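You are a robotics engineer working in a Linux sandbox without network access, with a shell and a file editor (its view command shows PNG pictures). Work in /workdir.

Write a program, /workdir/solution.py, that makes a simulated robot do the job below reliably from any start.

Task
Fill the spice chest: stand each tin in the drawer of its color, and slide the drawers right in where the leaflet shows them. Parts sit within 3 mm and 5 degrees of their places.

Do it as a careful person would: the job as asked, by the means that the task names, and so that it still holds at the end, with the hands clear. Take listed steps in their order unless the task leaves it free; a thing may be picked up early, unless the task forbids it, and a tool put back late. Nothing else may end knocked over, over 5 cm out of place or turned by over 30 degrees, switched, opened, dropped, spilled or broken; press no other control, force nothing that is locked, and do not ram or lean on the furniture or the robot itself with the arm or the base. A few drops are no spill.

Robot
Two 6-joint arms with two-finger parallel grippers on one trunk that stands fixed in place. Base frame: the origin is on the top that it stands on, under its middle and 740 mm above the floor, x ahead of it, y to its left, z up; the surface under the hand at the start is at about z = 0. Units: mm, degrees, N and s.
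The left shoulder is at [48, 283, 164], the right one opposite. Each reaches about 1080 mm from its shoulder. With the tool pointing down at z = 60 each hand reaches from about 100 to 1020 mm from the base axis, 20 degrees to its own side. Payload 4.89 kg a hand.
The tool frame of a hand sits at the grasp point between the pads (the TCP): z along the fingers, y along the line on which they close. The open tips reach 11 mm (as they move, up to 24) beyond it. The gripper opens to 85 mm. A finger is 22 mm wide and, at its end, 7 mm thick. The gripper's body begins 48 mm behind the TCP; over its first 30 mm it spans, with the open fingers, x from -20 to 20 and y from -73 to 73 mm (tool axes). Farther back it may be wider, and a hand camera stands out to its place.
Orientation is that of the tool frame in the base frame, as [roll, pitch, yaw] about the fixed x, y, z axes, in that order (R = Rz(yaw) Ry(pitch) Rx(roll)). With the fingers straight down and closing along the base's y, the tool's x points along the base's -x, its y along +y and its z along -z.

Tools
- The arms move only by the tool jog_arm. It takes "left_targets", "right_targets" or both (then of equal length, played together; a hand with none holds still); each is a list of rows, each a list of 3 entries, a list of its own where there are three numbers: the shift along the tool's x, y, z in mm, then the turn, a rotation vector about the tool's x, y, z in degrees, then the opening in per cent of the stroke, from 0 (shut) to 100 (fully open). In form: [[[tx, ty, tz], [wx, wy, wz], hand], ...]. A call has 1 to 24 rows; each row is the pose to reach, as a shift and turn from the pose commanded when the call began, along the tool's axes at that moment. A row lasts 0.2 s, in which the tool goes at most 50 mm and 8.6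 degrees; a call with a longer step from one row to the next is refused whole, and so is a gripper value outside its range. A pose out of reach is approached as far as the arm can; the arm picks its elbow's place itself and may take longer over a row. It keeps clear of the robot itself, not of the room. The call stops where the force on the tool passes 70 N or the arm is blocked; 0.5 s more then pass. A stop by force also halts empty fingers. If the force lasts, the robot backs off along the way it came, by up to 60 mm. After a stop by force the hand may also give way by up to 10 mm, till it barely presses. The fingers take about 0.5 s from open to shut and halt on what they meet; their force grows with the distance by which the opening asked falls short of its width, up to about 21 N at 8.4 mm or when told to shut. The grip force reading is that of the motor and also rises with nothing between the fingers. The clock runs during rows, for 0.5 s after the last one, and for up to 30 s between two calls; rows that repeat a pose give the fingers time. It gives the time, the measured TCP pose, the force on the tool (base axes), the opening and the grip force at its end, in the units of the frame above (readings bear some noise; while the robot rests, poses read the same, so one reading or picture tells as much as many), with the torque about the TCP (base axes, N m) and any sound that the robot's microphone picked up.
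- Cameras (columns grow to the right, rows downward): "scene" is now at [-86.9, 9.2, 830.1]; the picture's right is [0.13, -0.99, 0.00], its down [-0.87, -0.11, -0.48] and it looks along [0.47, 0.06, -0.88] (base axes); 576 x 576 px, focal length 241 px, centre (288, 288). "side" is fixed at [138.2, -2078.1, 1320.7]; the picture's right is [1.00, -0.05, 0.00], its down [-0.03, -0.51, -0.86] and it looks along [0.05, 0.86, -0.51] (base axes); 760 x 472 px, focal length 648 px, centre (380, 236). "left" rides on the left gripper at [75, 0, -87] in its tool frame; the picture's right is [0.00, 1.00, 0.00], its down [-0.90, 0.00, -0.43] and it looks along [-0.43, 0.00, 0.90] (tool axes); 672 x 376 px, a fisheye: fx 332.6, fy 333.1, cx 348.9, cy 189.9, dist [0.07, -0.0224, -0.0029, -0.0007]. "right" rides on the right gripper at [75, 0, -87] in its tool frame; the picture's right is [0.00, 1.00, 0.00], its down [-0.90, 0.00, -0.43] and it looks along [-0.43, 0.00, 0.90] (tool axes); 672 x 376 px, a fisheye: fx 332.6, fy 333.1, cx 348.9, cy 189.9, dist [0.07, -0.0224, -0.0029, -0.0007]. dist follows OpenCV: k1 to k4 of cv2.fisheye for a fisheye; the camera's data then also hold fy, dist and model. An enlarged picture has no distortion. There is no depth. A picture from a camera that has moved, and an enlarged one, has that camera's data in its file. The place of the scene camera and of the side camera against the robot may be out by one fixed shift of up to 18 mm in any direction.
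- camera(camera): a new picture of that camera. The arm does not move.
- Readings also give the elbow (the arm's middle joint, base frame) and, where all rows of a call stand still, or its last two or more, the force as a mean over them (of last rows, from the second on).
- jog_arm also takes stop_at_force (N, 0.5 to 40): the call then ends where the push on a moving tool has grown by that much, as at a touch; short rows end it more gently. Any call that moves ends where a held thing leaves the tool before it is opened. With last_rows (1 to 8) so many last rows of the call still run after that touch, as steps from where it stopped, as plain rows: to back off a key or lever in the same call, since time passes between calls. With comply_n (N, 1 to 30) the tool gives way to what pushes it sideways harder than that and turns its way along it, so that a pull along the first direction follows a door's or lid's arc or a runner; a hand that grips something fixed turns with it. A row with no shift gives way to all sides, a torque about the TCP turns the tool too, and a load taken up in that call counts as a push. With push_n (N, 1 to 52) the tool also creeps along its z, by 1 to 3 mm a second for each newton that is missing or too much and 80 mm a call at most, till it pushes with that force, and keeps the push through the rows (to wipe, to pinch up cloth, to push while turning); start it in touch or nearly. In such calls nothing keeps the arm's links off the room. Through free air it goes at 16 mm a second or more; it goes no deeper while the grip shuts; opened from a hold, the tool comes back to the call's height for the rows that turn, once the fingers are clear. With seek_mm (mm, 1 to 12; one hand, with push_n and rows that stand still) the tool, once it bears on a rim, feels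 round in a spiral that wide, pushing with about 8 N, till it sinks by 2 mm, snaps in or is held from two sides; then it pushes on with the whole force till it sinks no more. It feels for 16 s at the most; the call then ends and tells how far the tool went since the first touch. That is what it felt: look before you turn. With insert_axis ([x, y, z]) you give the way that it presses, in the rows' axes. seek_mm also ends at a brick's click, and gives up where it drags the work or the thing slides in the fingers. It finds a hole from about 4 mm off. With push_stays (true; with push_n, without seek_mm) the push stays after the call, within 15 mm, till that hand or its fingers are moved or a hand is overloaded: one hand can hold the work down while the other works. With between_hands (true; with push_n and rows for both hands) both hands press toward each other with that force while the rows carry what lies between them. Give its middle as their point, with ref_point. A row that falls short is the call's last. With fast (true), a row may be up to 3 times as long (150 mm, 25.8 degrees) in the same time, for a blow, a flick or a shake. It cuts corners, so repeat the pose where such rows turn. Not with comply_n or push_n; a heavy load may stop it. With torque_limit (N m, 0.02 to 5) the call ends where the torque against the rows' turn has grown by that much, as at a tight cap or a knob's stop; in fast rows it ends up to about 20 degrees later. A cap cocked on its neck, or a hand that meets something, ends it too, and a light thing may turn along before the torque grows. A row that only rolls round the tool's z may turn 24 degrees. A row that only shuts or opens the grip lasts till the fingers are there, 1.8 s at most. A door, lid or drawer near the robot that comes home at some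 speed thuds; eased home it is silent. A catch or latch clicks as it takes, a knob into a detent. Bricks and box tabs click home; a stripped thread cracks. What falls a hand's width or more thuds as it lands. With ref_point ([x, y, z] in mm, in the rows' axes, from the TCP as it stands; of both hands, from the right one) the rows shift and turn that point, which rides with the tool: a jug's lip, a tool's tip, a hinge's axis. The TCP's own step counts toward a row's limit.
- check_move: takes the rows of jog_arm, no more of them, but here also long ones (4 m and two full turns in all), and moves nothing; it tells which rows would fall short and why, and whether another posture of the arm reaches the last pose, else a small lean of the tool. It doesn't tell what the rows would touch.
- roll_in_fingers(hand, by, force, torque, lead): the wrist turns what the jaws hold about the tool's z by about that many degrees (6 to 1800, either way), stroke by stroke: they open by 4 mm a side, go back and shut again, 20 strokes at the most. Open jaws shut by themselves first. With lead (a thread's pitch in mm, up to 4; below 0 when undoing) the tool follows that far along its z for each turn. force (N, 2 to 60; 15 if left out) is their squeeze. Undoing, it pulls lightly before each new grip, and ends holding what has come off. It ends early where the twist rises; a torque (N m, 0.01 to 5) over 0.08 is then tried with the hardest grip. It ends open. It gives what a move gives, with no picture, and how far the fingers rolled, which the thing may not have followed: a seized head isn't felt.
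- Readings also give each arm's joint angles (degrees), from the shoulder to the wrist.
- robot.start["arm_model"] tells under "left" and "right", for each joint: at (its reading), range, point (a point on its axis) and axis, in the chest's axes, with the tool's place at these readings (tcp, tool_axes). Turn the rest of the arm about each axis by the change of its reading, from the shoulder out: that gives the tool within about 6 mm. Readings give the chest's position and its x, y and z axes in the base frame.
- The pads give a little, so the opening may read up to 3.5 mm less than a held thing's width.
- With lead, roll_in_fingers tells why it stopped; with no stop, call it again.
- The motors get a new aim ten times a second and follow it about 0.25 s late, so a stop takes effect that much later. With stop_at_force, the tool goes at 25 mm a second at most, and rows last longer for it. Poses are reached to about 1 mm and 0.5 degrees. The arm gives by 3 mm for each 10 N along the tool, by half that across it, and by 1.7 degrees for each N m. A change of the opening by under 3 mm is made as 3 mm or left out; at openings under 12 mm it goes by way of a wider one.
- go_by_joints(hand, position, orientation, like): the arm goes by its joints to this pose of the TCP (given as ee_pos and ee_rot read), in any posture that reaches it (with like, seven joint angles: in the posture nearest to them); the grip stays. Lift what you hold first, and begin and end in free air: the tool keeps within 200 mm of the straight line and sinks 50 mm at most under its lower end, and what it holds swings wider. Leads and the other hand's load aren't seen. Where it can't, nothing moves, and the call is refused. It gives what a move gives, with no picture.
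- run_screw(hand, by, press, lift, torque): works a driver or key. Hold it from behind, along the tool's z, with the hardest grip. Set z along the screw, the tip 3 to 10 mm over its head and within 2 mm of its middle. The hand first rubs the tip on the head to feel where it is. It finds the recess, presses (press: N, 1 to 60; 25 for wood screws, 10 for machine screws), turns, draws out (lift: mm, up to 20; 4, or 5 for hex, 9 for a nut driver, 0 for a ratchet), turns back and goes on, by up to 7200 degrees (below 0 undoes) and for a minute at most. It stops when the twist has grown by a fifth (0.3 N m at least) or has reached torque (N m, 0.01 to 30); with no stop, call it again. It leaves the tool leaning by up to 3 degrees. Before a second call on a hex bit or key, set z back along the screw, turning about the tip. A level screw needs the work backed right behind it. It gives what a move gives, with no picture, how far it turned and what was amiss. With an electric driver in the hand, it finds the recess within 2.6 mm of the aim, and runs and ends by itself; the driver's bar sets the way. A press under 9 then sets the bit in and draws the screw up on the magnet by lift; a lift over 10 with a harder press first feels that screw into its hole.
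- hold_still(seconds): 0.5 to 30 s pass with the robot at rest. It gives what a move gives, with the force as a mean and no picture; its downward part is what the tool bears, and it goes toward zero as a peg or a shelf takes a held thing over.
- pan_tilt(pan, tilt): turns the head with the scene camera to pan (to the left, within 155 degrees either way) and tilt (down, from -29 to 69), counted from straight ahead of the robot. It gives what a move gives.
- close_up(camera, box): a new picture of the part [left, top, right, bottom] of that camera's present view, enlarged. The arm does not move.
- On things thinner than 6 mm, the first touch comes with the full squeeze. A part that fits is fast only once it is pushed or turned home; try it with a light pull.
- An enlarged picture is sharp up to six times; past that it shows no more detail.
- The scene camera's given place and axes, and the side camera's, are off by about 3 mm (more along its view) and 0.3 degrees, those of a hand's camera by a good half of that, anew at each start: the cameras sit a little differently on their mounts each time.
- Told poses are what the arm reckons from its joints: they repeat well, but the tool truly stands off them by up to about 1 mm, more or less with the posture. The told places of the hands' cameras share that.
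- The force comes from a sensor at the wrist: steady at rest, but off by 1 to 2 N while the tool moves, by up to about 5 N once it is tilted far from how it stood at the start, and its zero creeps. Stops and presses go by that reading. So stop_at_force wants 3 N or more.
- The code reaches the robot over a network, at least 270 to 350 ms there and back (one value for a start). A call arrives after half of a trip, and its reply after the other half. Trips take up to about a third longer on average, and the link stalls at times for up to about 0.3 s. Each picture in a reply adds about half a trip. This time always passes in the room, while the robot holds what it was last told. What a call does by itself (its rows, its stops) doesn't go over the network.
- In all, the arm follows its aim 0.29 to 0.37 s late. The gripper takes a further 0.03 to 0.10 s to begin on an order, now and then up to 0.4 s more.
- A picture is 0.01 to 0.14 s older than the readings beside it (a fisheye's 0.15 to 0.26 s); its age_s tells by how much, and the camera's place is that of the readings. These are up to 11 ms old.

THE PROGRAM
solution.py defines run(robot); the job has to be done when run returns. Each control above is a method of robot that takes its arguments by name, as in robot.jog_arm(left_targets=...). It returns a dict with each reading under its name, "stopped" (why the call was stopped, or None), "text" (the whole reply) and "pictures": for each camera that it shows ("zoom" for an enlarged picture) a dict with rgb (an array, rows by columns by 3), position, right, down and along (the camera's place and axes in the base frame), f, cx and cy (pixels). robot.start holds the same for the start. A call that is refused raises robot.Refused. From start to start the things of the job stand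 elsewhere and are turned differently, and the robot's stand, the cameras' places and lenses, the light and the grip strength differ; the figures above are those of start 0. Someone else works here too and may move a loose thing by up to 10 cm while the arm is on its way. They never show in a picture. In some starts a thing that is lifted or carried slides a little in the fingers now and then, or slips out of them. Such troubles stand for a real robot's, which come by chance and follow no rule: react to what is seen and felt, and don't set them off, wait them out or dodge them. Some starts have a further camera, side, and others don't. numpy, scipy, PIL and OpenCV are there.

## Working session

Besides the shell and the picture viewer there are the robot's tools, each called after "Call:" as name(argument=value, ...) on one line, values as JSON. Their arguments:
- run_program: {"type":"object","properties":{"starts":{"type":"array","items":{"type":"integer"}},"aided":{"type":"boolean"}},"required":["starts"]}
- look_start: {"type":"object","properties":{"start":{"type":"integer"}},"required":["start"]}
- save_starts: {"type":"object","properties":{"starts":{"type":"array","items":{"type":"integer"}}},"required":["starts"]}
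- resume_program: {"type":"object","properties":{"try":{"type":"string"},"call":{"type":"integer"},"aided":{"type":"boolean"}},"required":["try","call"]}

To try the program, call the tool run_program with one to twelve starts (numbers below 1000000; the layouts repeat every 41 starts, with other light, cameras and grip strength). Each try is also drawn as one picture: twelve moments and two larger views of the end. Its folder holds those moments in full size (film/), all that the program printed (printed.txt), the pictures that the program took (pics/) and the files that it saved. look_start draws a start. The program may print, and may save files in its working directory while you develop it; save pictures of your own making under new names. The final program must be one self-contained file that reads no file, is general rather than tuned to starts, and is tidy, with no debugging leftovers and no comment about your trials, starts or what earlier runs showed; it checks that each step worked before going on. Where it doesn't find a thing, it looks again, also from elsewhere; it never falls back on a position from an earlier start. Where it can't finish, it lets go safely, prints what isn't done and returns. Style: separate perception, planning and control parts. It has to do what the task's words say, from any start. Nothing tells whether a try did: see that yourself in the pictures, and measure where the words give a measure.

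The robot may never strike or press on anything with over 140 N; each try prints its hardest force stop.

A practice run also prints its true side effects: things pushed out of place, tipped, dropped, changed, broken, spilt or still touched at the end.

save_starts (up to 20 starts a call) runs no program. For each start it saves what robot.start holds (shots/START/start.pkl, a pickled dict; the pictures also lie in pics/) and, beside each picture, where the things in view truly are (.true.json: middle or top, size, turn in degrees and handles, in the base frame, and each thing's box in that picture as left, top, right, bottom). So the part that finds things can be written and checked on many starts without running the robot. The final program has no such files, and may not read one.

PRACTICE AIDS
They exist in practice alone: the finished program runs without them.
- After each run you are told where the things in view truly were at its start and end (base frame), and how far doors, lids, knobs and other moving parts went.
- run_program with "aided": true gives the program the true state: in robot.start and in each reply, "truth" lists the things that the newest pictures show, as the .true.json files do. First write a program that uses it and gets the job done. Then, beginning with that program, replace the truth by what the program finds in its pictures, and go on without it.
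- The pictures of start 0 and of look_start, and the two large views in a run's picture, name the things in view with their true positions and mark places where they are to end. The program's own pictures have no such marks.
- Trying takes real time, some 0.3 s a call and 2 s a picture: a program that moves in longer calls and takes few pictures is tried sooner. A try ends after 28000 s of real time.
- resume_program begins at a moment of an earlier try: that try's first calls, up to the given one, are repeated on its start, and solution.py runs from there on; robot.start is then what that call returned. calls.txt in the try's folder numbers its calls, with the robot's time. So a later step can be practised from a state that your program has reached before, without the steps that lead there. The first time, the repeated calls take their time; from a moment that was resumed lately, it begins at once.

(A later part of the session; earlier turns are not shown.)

Call:
run_program(starts=[6033,6034,6035,6036,6037,6038,6039,6040,6041,6042,6043,6044])

```text
start 6033: the program ran to its end; ended at 852 s after 387 calls; force stops 0; side effects: none; picture: runs/028_start6033/film.png
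truly, at the start (base frame, mm): red spice drawer middle [243.0, -88.0, 43.0], turned 69.0 degrees; cinnamon tin middle [324.0, 392.0, 36.0], turned 140.0 degrees; yellow spice drawer middle [152.0, 226.0, 35.0], turned -71.0 degrees; ginger tin middle [378.0, -167.0, 36.0], turned 16.0 degrees; blue spice drawer middle [210.0, -254.0, 43.0], turned 63.0 degrees; cloves tin middle [400.0, 318.0, 36.0], turned 141.0 degrees; green spice drawer middle [246.0, 10.0, 43.0], turned -90.0 degrees; nutmeg tin middle [196.0, 363.0, 36.0], turned 128.0 degrees; cream spice drawer middle [265.0, 120.0, 43.0], turned -128.0 degrees; allspice tin middle [406.0, -69.0, 36.0], turned -5.0 degrees; spice chest middle [409.0, 100.0, 107.0], turned -90.0 degrees; spice chest leaflet middle [633.0, -117.0, 133.0], turned -93.0 degrees; birch pastry board middle [349.0, 100.0, 7.0], turned -90.0 degrees
truly, at the end (base frame, mm): red spice drawer middle [391.0, 163.0, 71.0], turned -90.0 degrees; cinnamon tin middle [400.0, 162.0, 68.0], turned -89.0 degrees; yellow spice drawer middle [391.0, 100.0, 71.0], turned -90.0 degrees; ginger tin middle [400.0, 100.0, 68.0], turned 91.0 degrees; blue spice drawer middle [391.0, 35.0, 71.0], turned -90.0 degrees; cloves tin middle [400.0, 35.0, 68.0], turned 91.0 degrees; green spice drawer middle [431.0, 131.0, 134.0], turned -90.0 degrees; nutmeg tin middle [439.0, 130.0, 131.0], turned 90.0 degrees; cream spice drawer middle [431.0, 67.0, 134.0], turned -90.0 degrees; allspice tin middle [441.0, 67.0, 131.0], turned -90.0 degrees; spice chest middle [409.0, 100.0, 107.0], turned -90.0 degrees; birch pastry board middle [349.0, 100.0, 7.0], turned -90.0 degrees
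truly, parts that move: red gift box left inner wall turns from 90 (shut) to 0 (open) degrees: 0 at the start, 0 to 0 on the way, 0 at the end
Green drawer: the green drawer slipped out of the fingers.
All five drawers are filled and in.

start 6034: the program ran to its end; ended at 716 s after 310 calls; force stops 0; side effects: none; picture: runs/028_start6034/film.png
truly, at the start (base frame, mm): red spice drawer middle [155.0, -140.0, 43.0], turned -15.0 degrees; cinnamon tin middle [301.0, 352.0, 36.0], turned -86.0 degrees; yellow spice drawer middle [108.0, 278.0, 37.0], turned -39.0 degrees; ginger tin middle [363.0, -214.0, 36.0], turned -98.0 degrees; blue spice drawer middle [196.0, -240.0, 43.0], turned -90.0 degrees; cloves tin middle [229.0, 225.0, 36.0], turned 17.0 degrees; green spice drawer middle [196.0, -40.0, 43.0], turned -90.0 degrees; nutmeg tin middle [209.0, 330.0, 36.0], turned -90.0 degrees; cream spice drawer middle [95.0, 139.0, 29.0], turned 59.0 degrees; allspice tin middle [321.0, -125.0, 36.0], turned 33.0 degrees; spice chest leaflet middle [590.0, -292.0, 133.0], turned -88.0 degrees; spice chest middle [359.0, 50.0, 107.0], turned -90.0 degrees; birch pastry board middle [299.0, 50.0, 7.0], turned -90.0 degrees
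truly, at the end (base frame, mm): red spice drawer middle [341.0, 112.0, 71.0], turned -90.0 degrees; cinnamon tin middle [350.0, 112.0, 68.0], turned -90.0 degrees; yellow spice drawer middle [341.0, 49.0, 71.0], turned -90.0 degrees; ginger tin middle [350.0, 49.0, 68.0], turned -89.0 degrees; blue spice drawer middle [341.0, -15.0, 71.0], turned -90.0 degrees; cloves tin middle [351.0, -15.0, 68.0], turned 91.0 degrees; green spice drawer middle [381.0, 80.0, 134.0], turned -90.0 degrees; nutmeg tin middle [391.0, 81.0, 131.0], turned -91.0 degrees; cream spice drawer middle [381.0, 18.0, 134.0], turned -90.0 degrees; allspice tin middle [392.0, 18.0, 131.0], turned -88.0 degrees; spice chest middle [359.0, 50.0, 107.0], turned -90.0 degrees; birch pastry board middle [299.0, 50.0, 7.0], turned -90.0 degrees
All five drawers are filled and in.

start 6035: the program ran to its end; ended at 764 s after 369 calls; force stops 0; side effects: none; picture: runs/028_start6035/film.png
truly, at the start (base frame, mm): red spice drawer middle [210.0, -100.0, 43.0], turned -94.0 degrees; cinnamon tin middle [321.0, 378.0, 36.0], turned 102.0 degrees; yellow spice drawer middle [142.0, 227.0, 29.0], turned -158.0 degrees; ginger tin middle [369.0, -160.0, 36.0], turned -90.0 degrees; blue spice drawer middle [258.0, -233.0, 43.0], turned -155.0 degrees; cloves tin middle [299.0, 256.0, 36.0], turned 77.0 degrees; green spice drawer middle [160.0, 2.0, 35.0], turned -2.0 degrees; nutmeg tin middle [206.0, 387.0, 36.0], turned -102.0 degrees; cream spice drawer middle [248.0, 130.0, 43.0], turned -169.0 degrees; allspice tin middle [389.0, -80.0, 36.0], turned -90.0 degrees; spice chest leaflet middle [640.0, -175.0, 133.0], turned -90.0 degrees; spice chest middle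 [409.0, 100.0, 107.0], turned -90.0 degrees; birch pastry board middle [349.0, 100.0, 7.0], turned -90.0 degrees
truly, at the end (base frame, mm): red spice drawer middle [391.0, 163.0, 71.0], turned -90.0 degrees; cinnamon tin middle [400.0, 164.0, 68.0], turned 89.0 degrees; yellow spice drawer middle [391.0, 99.0, 71.0], turned -90.0 degrees; ginger tin middle [400.0, 99.0, 68.0], turned -92.0 degrees; blue spice drawer middle [391.0, 36.0, 71.0], turned -90.0 degrees; cloves tin middle [400.0, 37.0, 68.0], turned 90.0 degrees; green spice drawer middle [431.0, 131.0, 134.0], turned -90.0 degrees; nutmeg tin middle [440.0, 131.0, 131.0], turned 90.0 degrees; cream spice drawer middle [431.0, 68.0, 134.0], turned -90.0 degrees; allspice tin middle [441.0, 69.0, 131.0], turned -91.0 degrees; spice chest middle [409.0, 100.0, 107.0], turned -90.0 degrees; birch pastry board middle [349.0, 100.0, 7.0], turned -90.0 degrees
Yellow drawer: the yellow drawer slipped out of the fingers.
Blue tin: the fingers did not close on the blue tin as they should.
Green drawer: the green drawer slipped out of the fingers.
All five drawers are filled and in.

start 6036: the program ran to its end; ended at 829 s after 366 calls; force stops 0; side effects: none; picture: runs/028_start6036/film.png
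truly, at the start (base frame, mm): red spice drawer middle [204.0, -193.0, 43.0], turned 27.0 degrees; cinnamon tin middle [345.0, 305.0, 36.0], turned -27.0 degrees; yellow spice drawer middle [161.0, 187.0, 38.0], turned 120.0 degrees; ginger tin middle [398.0, -261.0, 36.0], turned -5.0 degrees; blue spice drawer middle [259.0, -330.0, 43.0], turned -121.0 degrees; cloves tin middle [337.0, 198.0, 36.0], turned -173.0 degrees; green spice drawer middle [153.0, -56.0, 29.0], turned -173.0 degrees; nutmeg tin middle [151.0, 272.0, 22.0], turned -102.0 degrees; cream spice drawer middle [149.0, 59.0, 29.0], turned 102.0 degrees; allspice tin middle [385.0, -157.0, 36.0], turned -60.0 degrees; spice chest middle [409.0, 0.0, 107.0], turned -90.0 degrees; spice chest leaflet middle [633.0, -253.0, 133.0], turned -92.0 degrees; birch pastry board middle [349.0, 0.0, 7.0], turned -90.0 degrees
truly, at the end (base frame, mm): red spice drawer middle [391.0, 62.0, 71.0], turned -90.0 degrees; cinnamon tin middle [400.0, 62.0, 68.0], turned -90.0 degrees; yellow spice drawer middle [391.0, -1.0, 71.0], turned -90.0 degrees; ginger tin middle [401.0, -1.0, 68.0], turned -91.0 degrees; blue spice drawer middle [391.0, -64.0, 71.0], turned -90.0 degrees; cloves tin middle [402.0, -64.0, 68.0], turned -90.0 degrees; green spice drawer middle [431.0, 31.0, 134.0], turned -90.0 degrees; nutmeg tin middle [440.0, 32.0, 131.0], turned -89.0 degrees; cream spice drawer middle [431.0, -33.0, 134.0], turned -90.0 degrees; allspice tin middle [441.0, -33.0, 131.0], turned 90.0 degrees; spice chest middle [409.0, 0.0, 107.0], turned -90.0 degrees; birch pastry board middle [349.0, 0.0, 7.0], turned -90.0 degrees
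Red drawer: the red drawer slipped out of the fingers.
Red tin: the red tin did not come down as far as it should.
Cream tin: the cream tin slipped out of the fingers.
All five drawers are filled and in.

start 6037: the program ran to its end; ended at 636 s after 299 calls; force stops 0; side effects: none; picture: runs/028_start6037/film.png
truly, at the start (base frame, mm): red spice drawer middle [150.0, -204.0, 35.0], turned -47.0 degrees; cinnamon tin middle [340.0, 291.0, 36.0], turned 65.0 degrees; yellow spice drawer middle [261.0, 214.0, 43.0], turned 91.0 degrees; ginger tin middle [399.0, -272.0, 36.0], turned -177.0 degrees; blue spice drawer middle [267.0, -294.0, 43.0], turned 15.0 degrees; cloves tin middle [405.0, 198.0, 36.0], turned -114.0 degrees; green spice drawer middle [239.0, -80.0, 43.0], turned -153.0 degrees; nutmeg tin middle [259.0, 280.0, 36.0], turned -90.0 degrees; cream spice drawer middle [272.0, 103.0, 43.0], turned -26.0 degrees; allspice tin middle [389.0, -180.0, 36.0], turned -90.0 degrees; spice chest leaflet middle [638.0, -264.0, 133.0], turned -87.0 degrees; spice chest middle [409.0, 0.0, 107.0], turned -90.0 degrees; birch pastry board middle [349.0, 0.0, 7.0], turned -90.0 degrees
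truly, at the end (base frame, mm): red spice drawer middle [391.0, 62.0, 71.0], turned -90.0 degrees; cinnamon tin middle [400.0, 63.0, 68.0], turned 89.0 degrees; yellow spice drawer middle [391.0, -1.0, 71.0], turned -90.0 degrees; ginger tin middle [401.0, -1.0, 68.0], turned 90.0 degrees; blue spice drawer middle [391.0, -64.0, 71.0], turned -90.0 degrees; cloves tin middle [401.0, -63.0, 68.0], turned 90.0 degrees; green spice drawer middle [431.0, 31.0, 134.0], turned -90.0 degrees; nutmeg tin middle [440.0, 31.0, 131.0], turned -91.0 degrees; cream spice drawer middle [431.0, -32.0, 134.0], turned -90.0 degrees; allspice tin middle [441.0, -32.0, 131.0], turned -91.0 degrees; spice chest middle [409.0, 0.0, 107.0], turned -90.0 degrees; birch pastry board middle [349.0, 0.0, 7.0], turned -90.0 degrees
All five drawers are filled and in.

start 6038: the program ran to its end; ended at 942 s after 435 calls; force stops 0; side effects: none; picture: runs/028_start6038/film.png
truly, at the start (base frame, mm): red spice drawer middle [269.0, -79.0, 43.0], turned -90.0 degrees; cinnamon tin middle [370.0, 432.0, 36.0], turned -161.0 degrees; yellow spice drawer middle [246.0, 290.0, 43.0], turned -90.0 degrees; ginger tin middle [370.0, -143.0, 36.0], turned -93.0 degrees; blue spice drawer middle [139.0, -194.0, 29.0], turned 72.0 degrees; cloves tin middle [379.0, 280.0, 36.0], turned -90.0 degrees; green spice drawer middle [202.0, 42.0, 43.0], turned 105.0 degrees; nutmeg tin middle [224.0, 368.0, 36.0], turned -67.0 degrees; cream spice drawer middle [254.0, 190.0, 43.0], turned 8.0 degrees; allspice tin middle [392.0, -51.0, 36.0], turned 71.0 degrees; spice chest middle [409.0, 100.0, 107.0], turned -90.0 degrees; spice chest leaflet middle [632.0, -192.0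, 133.0], turned -91.0 degrees; birch pastry board middle [349.0, 100.0, 7.0], turned -90.0 degrees
truly, at the end (base frame, mm): red spice drawer middle [391.0, 162.0, 71.0], turned -90.0 degrees; cinnamon tin middle [399.0, 163.0, 68.0], turned -90.0 degrees; yellow spice drawer middle [391.0, 99.0, 71.0], turned -90.0 degrees; ginger tin middle [400.0, 98.0, 68.0], turned -90.0 degrees; blue spice drawer middle [391.0, 35.0, 71.0], turned -90.0 degrees; cloves tin middle [401.0, 34.0, 68.0], turned 89.0 degrees; green spice drawer middle [431.0, 131.0, 134.0], turned -90.0 degrees; nutmeg tin middle [440.0, 131.0, 131.0], turned 91.0 degrees; cream spice drawer middle [431.0, 67.0, 134.0], turned -90.0 degrees; allspice tin middle [440.0, 67.0, 131.0], turned 90.0 degrees; spice chest middle [409.0, 100.0, 107.0], turned -90.0 degrees; birch pastry board middle [349.0, 100.0, 7.0], turned -90.0 degrees
Blue tin: the blue tin did not come down as far as it should.
Blue tin: the blue tin did not come down as far as it should.
Blue drawer: the blue drawer did not go in.
Blue drawer: the blue drawer did not go in.
All five drawers are filled and in.

start 6039: the program ran to its end; ended at 771 s after 364 calls; force stops 0; side effects: none; picture: runs/028_start6039/film.png
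truly, at the start (base frame, mm): red spice drawer middle [256.0, -209.0, 43.0], turned -138.0 degrees; cinnamon tin middle [349.0, 260.0, 36.0], turned -90.0 degrees; yellow spice drawer middle [137.0, 151.0, 29.0], turned 57.0 degrees; ginger tin middle [407.0, -249.0, 36.0], turned 60.0 degrees; blue spice drawer middle [217.0, -323.0, 43.0], turned -124.0 degrees; cloves tin middle [370.0, 194.0, 36.0], turned 3.0 degrees; green spice drawer middle [153.0, -104.0, 29.0], turned 175.0 degrees; nutmeg tin middle [164.0, 323.0, 30.0], turned -136.0 degrees; cream spice drawer middle [147.0, 18.0, 34.0], turned -141.0 degrees; allspice tin middle [389.0, -163.0, 36.0], turned 176.0 degrees; spice chest leaflet middle [648.0, -339.0, 133.0], turned -90.0 degrees; spice chest middle [409.0, 0.0, 107.0], turned -90.0 degrees; birch pastry board middle [349.0, 0.0, 7.0], turned -90.0 degrees
truly, at the end (base frame, mm): red spice drawer middle [391.0, 62.0, 71.0], turned -90.0 degrees; cinnamon tin middle [399.0, 62.0, 68.0], turned -90.0 degrees; yellow spice drawer middle [391.0, -1.0, 71.0], turned -90.0 degrees; ginger tin middle [399.0, -1.0, 68.0], turned -90.0 degrees; blue spice drawer middle [391.0, -64.0, 71.0], turned -90.0 degrees; cloves tin middle [400.0, -63.0, 68.0], turned 89.0 degrees; green spice drawer middle [431.0, 31.0, 134.0], turned -90.0 degrees; nutmeg tin middle [440.0, 30.0, 131.0], turned -90.0 degrees; cream spice drawer middle [431.0, -32.0, 134.0], turned -90.0 degrees; allspice tin middle [440.0, -32.0, 131.0], turned -90.0 degrees; spice chest middle [409.0, 0.0, 107.0], turned -90.0 degrees; birch pastry board middle [349.0, 0.0, 7.0], turned -90.0 degrees
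truly, parts that move: red gift box left inner wall turns from 90 (shut) to 0 (open) degrees: 0 at the start, 0 to 0 on the way, 0 at the end
All five drawers are filled and in.

start 6040: the program ran to its end; ended at 756 s after 337 calls; force stops 0; side effects: none; picture: runs/028_start6040/film.png
truly, at the start (base frame, mm): red spice drawer middle [246.0, -90.0, 43.0], turned -90.0 degrees; cinnamon tin middle [349.0, 360.0, 36.0], turned -90.0 degrees; yellow spice drawer middle [146.0, 237.0, 34.0], turned 31.0 degrees; ginger tin middle [347.0, -137.0, 36.0], turned -100.0 degrees; blue spice drawer middle [188.0, -281.0, 43.0], turned 143.0 degrees; cloves tin middle [406.0, 251.0, 36.0], turned 76.0 degrees; green spice drawer middle [246.0, 10.0, 43.0], turned -90.0 degrees; nutmeg tin middle [225.0, 382.0, 36.0], turned -172.0 degrees; cream spice drawer middle [200.0, 119.0, 43.0], turned -104.0 degrees; allspice tin middle [389.0, -80.0, 36.0], turned -90.0 degrees; spice chest middle [409.0, 100.0, 107.0], turned -90.0 degrees; birch pastry board middle [349.0, 100.0, 7.0], turned -90.0 degrees; spice chest leaflet middle [643.0, -185.0, 133.0], turned -89.0 degrees
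truly, at the end (base frame, mm): red spice drawer middle [391.0, 163.0, 71.0], turned -90.0 degrees; cinnamon tin middle [399.0, 163.0, 68.0], turned -91.0 degrees; yellow spice drawer middle [391.0, 99.0, 71.0], turned -90.0 degrees; ginger tin middle [402.0, 100.0, 68.0], turned -90.0 degrees; blue spice drawer middle [391.0, 35.0, 71.0], turned -90.0 degrees; cloves tin middle [402.0, 36.0, 68.0], turned 89.0 degrees; green spice drawer middle [431.0, 131.0, 134.0], turned -90.0 degrees; nutmeg tin middle [441.0, 131.0, 131.0], turned -90.0 degrees; cream spice drawer middle [431.0, 68.0, 134.0], turned -90.0 degrees; allspice tin middle [440.0, 67.0, 131.0], turned -90.0 degrees; spice chest middle [409.0, 100.0, 107.0], turned -90.0 degrees; birch pastry board middle [349.0, 100.0, 7.0], turned -90.0 degrees
truly, parts that move: red gift box left inner wall turns from 90 (shut) to 0 (open) degrees: 0 at the start, 0 to 0 on the way, 0 at the end; red gift box left wall top turns from 90 (shut) to 0 (open) degrees: 0 at the start, 0 to 0 on the way, 0 at the end; red gift box left back ear turns from 90 (shut) to 0 (open) degrees: 0 at the start, 0 to 0 on the way, 0 at the end
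All five drawers are filled and in.

start 6041: the program ran to its end; ended at 707 s after 322 calls; force stops 0; side effects: none; picture: runs/028_start6041/film.png
truly, at the start (base frame, mm): red spice drawer middle [246.0, -190.0, 43.0], turned -90.0 degrees; cinnamon tin middle [370.0, 250.0, 36.0], turned 141.0 degrees; yellow spice drawer middle [264.0, 202.0, 43.0], turned 33.0 degrees; ginger tin middle [408.0, -282.0, 36.0], turned 6.0 degrees; blue spice drawer middle [255.0, -309.0, 43.0], turned 59.0 degrees; cloves tin middle [379.0, 180.0, 36.0], turned -90.0 degrees; green spice drawer middle [170.0, -96.0, 39.0], turned -106.0 degrees; nutmeg tin middle [192.0, 311.0, 36.0], turned -60.0 degrees; cream spice drawer middle [149.0, 76.0, 29.0], turned 8.0 degrees; allspice tin middle [389.0, -180.0, 36.0], turned -90.0 degrees; spice chest middle [409.0, 0.0, 107.0], turned -90.0 degrees; spice chest leaflet middle [652.0, -345.0, 133.0], turned -90.0 degrees; birch pastry board middle [349.0, 0.0, 7.0], turned -90.0 degrees; pudding carrier leaflet middle [569.0, -530.0, 853.0], turned -90.0 degrees
truly, at the end (base frame, mm): red spice drawer middle [391.0, 62.0, 71.0], turned -90.0 degrees; cinnamon tin middle [400.0, 62.0, 68.0], turned 90.0 degrees; yellow spice drawer middle [391.0, -1.0, 71.0], turned -90.0 degrees; ginger tin middle [399.0, -1.0, 68.0], turned -90.0 degrees; blue spice drawer middle [391.0, -65.0, 71.0], turned -90.0 degrees; cloves tin middle [401.0, -65.0, 68.0], turned 90.0 degrees; green spice drawer middle [431.0, 31.0, 134.0], turned -90.0 degrees; nutmeg tin middle [440.0, 29.0, 131.0], turned -90.0 degrees; cream spice drawer middle [431.0, -33.0, 134.0], turned -90.0 degrees; allspice tin middle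 [442.0, -33.0, 131.0], turned -90.0 degrees; spice chest middle [409.0, 0.0, 107.0], turned -90.0 degrees; birch pastry board middle [349.0, 0.0, 7.0], turned -90.0 degrees
All five drawers are filled and in.

start 6042: the program ran to its end; ended at 745 s after 349 calls; force stops 0; side effects: none; picture: runs/028_start6042/film.png
truly, at the start (base frame, mm): red spice drawer middle [167.0, -91.0, 38.0], turned 88.0 degrees; cinnamon tin middle [343.0, 440.0, 36.0], turned 120.0 degrees; yellow spice drawer middle [246.0, 290.0, 43.0], turned -90.0 degrees; ginger tin middle [282.0, -168.0, 36.0], turned 138.0 degrees; blue spice drawer middle [161.0, -211.0, 36.0], turned 19.0 degrees; cloves tin middle [396.0, 316.0, 36.0], turned 93.0 degrees; green spice drawer middle [147.0, 78.0, 35.0], turned 52.0 degrees; nutmeg tin middle [227.0, 364.0, 36.0], turned -40.0 degrees; cream spice drawer middle [267.0, 191.0, 43.0], turned -155.0 degrees; allspice tin middle [360.0, -80.0, 36.0], turned -120.0 degrees; spice chest leaflet middle [638.0, -191.0, 133.0], turned -87.0 degrees; spice chest middle [409.0, 100.0, 107.0], turned -90.0 degrees; birch pastry board middle [349.0, 100.0, 7.0], turned -90.0 degrees
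truly, at the end (base frame, mm): red spice drawer middle [391.0, 163.0, 71.0], turned -90.0 degrees; cinnamon tin middle [399.0, 162.0, 68.0], turned 91.0 degrees; yellow spice drawer middle [391.0, 99.0, 71.0], turned -90.0 degrees; ginger tin middle [401.0, 99.0, 68.0], turned 89.0 degrees; blue spice drawer middle [391.0, 36.0, 71.0], turned -90.0 degrees; cloves tin middle [401.0, 37.0, 68.0], turned 90.0 degrees; green spice drawer middle [431.0, 131.0, 134.0], turned -90.0 degrees; nutmeg tin middle [440.0, 130.0, 131.0], turned -90.0 degrees; cream spice drawer middle [431.0, 67.0, 134.0], turned -90.0 degrees; allspice tin middle [441.0, 66.0, 131.0], turned -90.0 degrees; spice chest middle [409.0, 100.0, 107.0], turned -90.0 degrees; birch pastry board middle [349.0, 100.0, 7.0], turned -90.0 degrees
truly, parts that move: red gift box left inner wall turns from 90 (shut) to 0 (open) degrees: 0 at the start, 0 to 0 on the way, 0 at the end
All five drawers are filled and in.

start 6043: the program ran to its end; ended at 700 s after 327 calls; force stops 0; side effects: none; picture: runs/028_start6043/film.png
truly, at the start (base frame, mm): red spice drawer middle [271.0, -182.0, 43.0], turned 57.0 degrees; cinnamon tin middle [327.0, 300.0, 36.0], turned 8.0 degrees; yellow spice drawer middle [166.0, 256.0, 37.0], turned -11.0 degrees; ginger tin middle [404.0, -263.0, 36.0], turned -120.0 degrees; blue spice drawer middle [262.0, -330.0, 43.0], turned 62.0 degrees; cloves tin middle [405.0, 229.0, 36.0], turned -26.0 degrees; green spice drawer middle [194.0, -35.0, 43.0], turned 48.0 degrees; nutmeg tin middle [259.0, 280.0, 36.0], turned -90.0 degrees; cream spice drawer middle [155.0, 108.0, 36.0], turned -143.0 degrees; allspice tin middle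 [389.0, -180.0, 36.0], turned -90.0 degrees; spice chest leaflet middle [647.0, -311.0, 133.0], turned -91.0 degrees; spice chest middle [409.0, 0.0, 107.0], turned -90.0 degrees
truly, at the end (base frame, mm): red spice drawer middle [391.0, 62.0, 71.0], turned -90.0 degrees; cinnamon tin middle [401.0, 62.0, 68.0], turned -90.0 degrees; yellow spice drawer middle [391.0, -1.0, 71.0], turned -90.0 degrees; ginger tin middle [399.0, -1.0, 68.0], turned -90.0 degrees; blue spice drawer middle [391.0, -64.0, 71.0], turned -90.0 degrees; cloves tin middle [401.0, -64.0, 68.0], turned 90.0 degrees; green spice drawer middle [431.0, 31.0, 134.0], turned -90.0 degrees; nutmeg tin middle [440.0, 32.0, 131.0], turned -90.0 degrees; cream spice drawer middle [431.0, -32.0, 134.0], turned -90.0 degrees; allspice tin middle [441.0, -32.0, 131.0], turned -91.0 degrees; spice chest middle [409.0, 0.0, 107.0], turned -90.0 degrees; birch pastry board middle [349.0, 0.0, 7.0], turned -90.0 degrees
Blue tin: the fingers did not close on the blue tin as they should.
All five drawers are filled and in.

start 6044: the program ran to its end; ended at 802 s after 354 calls; force stops 0; side effects: none; picture: runs/028_start6044/film.png
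truly, at the start (base frame, mm): red spice drawer middle [211.0, -191.0, 43.0], turned 86.0 degrees; cinnamon tin middle [365.0, 267.0, 36.0], turned -157.0 degrees; yellow spice drawer middle [148.0, 206.0, 29.0], turned 71.0 degrees; ginger tin middle [347.0, -254.0, 36.0], turned -68.0 degrees; blue spice drawer middle [155.0, -280.0, 36.0], turned -123.0 degrees; cloves tin middle [340.0, 188.0, 36.0], turned 54.0 degrees; green spice drawer middle [159.0, -21.0, 35.0], turned 178.0 degrees; nutmeg tin middle [196.0, 343.0, 36.0], turned 172.0 degrees; cream spice drawer middle [166.0, 82.0, 38.0], turned 112.0 degrees; allspice tin middle [389.0, -180.0, 36.0], turned -90.0 degrees; spice chest leaflet middle [639.0, -256.0, 133.0], turned -89.0 degrees; spice chest middle [409.0, 0.0, 107.0], turned -90.0 degrees; birch pastry board middle [349.0, 0.0, 7.0], turned -90.0 degrees
truly, at the end (base frame, mm): red spice drawer middle [391.0, 63.0, 71.0], turned -90.0 degrees; cinnamon tin middle [401.0, 63.0, 68.0], turned -92.0 degrees; yellow spice drawer middle [391.0, -1.0, 71.0], turned -90.0 degrees; ginger tin middle [399.0, -1.0, 68.0], turned -90.0 degrees; blue spice drawer middle [391.0, -65.0, 71.0], turned -90.0 degrees; cloves tin middle [400.0, -65.0, 68.0], turned 90.0 degrees; green spice drawer middle [431.0, 31.0, 134.0], turned -90.0 degrees; nutmeg tin middle [441.0, 31.0, 131.0], turned -91.0 degrees; cream spice drawer middle [431.0, -33.0, 134.0], turned -90.0 degrees; allspice tin middle [441.0, -32.0, 131.0], turned 90.0 degrees; spice chest middle [409.0, 0.0, 107.0], turned -90.0 degrees; birch pastry board middle [349.0, 0.0, 7.0], turned -90.0 degrees
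All five drawers are filled and in.
```

```bash
cd /workdir; cmp solution.py dev/final_028.py && echo same; wc -l solution.py; ls runs | tail -15
```

```text
same
2423 solution.py
027_start6023
027_start6025
027_start6026
028_start6033
028_start6034
028_start6035
028_start6036
028_start6037
028_start6038
028_start6039
028_start6040
028_start6041
028_start6042
028_start6043
028_start6044
```

View /workdir/runs/028_start6044/film.png

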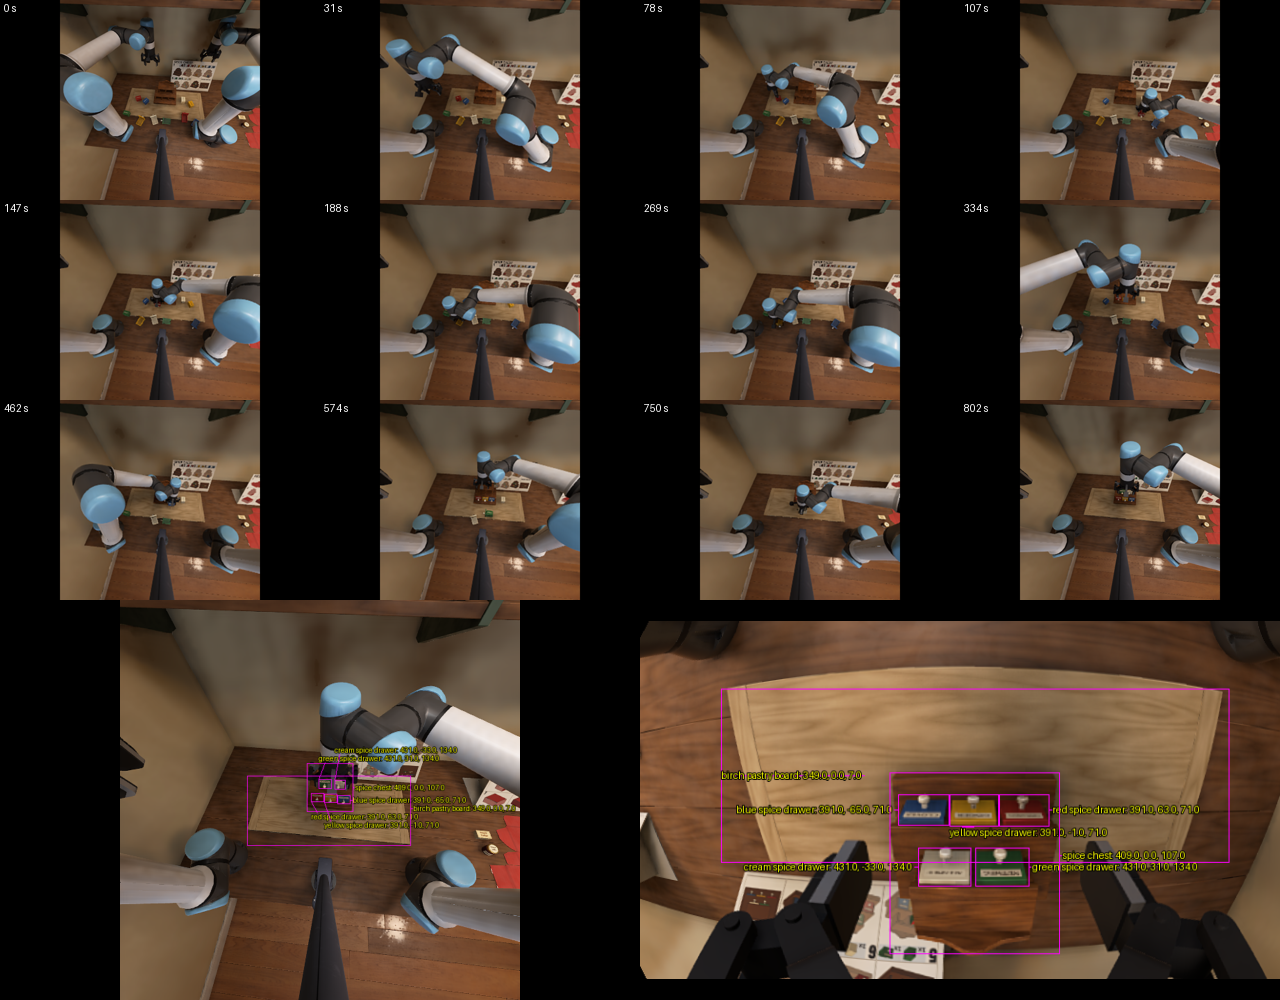

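```bash
cd /workdir; cat runs/028_start6038/printed.txt; ls runs/028_start6038; grep -n "did not go in\|didn't go in" solution.py
```

```text
Blue tin: the blue tin did not come down as far as it should.
Blue tin: the blue tin did not come down as far as it should.
Blue drawer: the blue drawer did not go in.
Blue drawer: the blue drawer did not go in.
All five drawers are filled and in.
calls.txt
film
film.png
pics
printed.txt
solution.py
2292:            raise Trouble(f"the {self.scene.held.name} did not go in")
```

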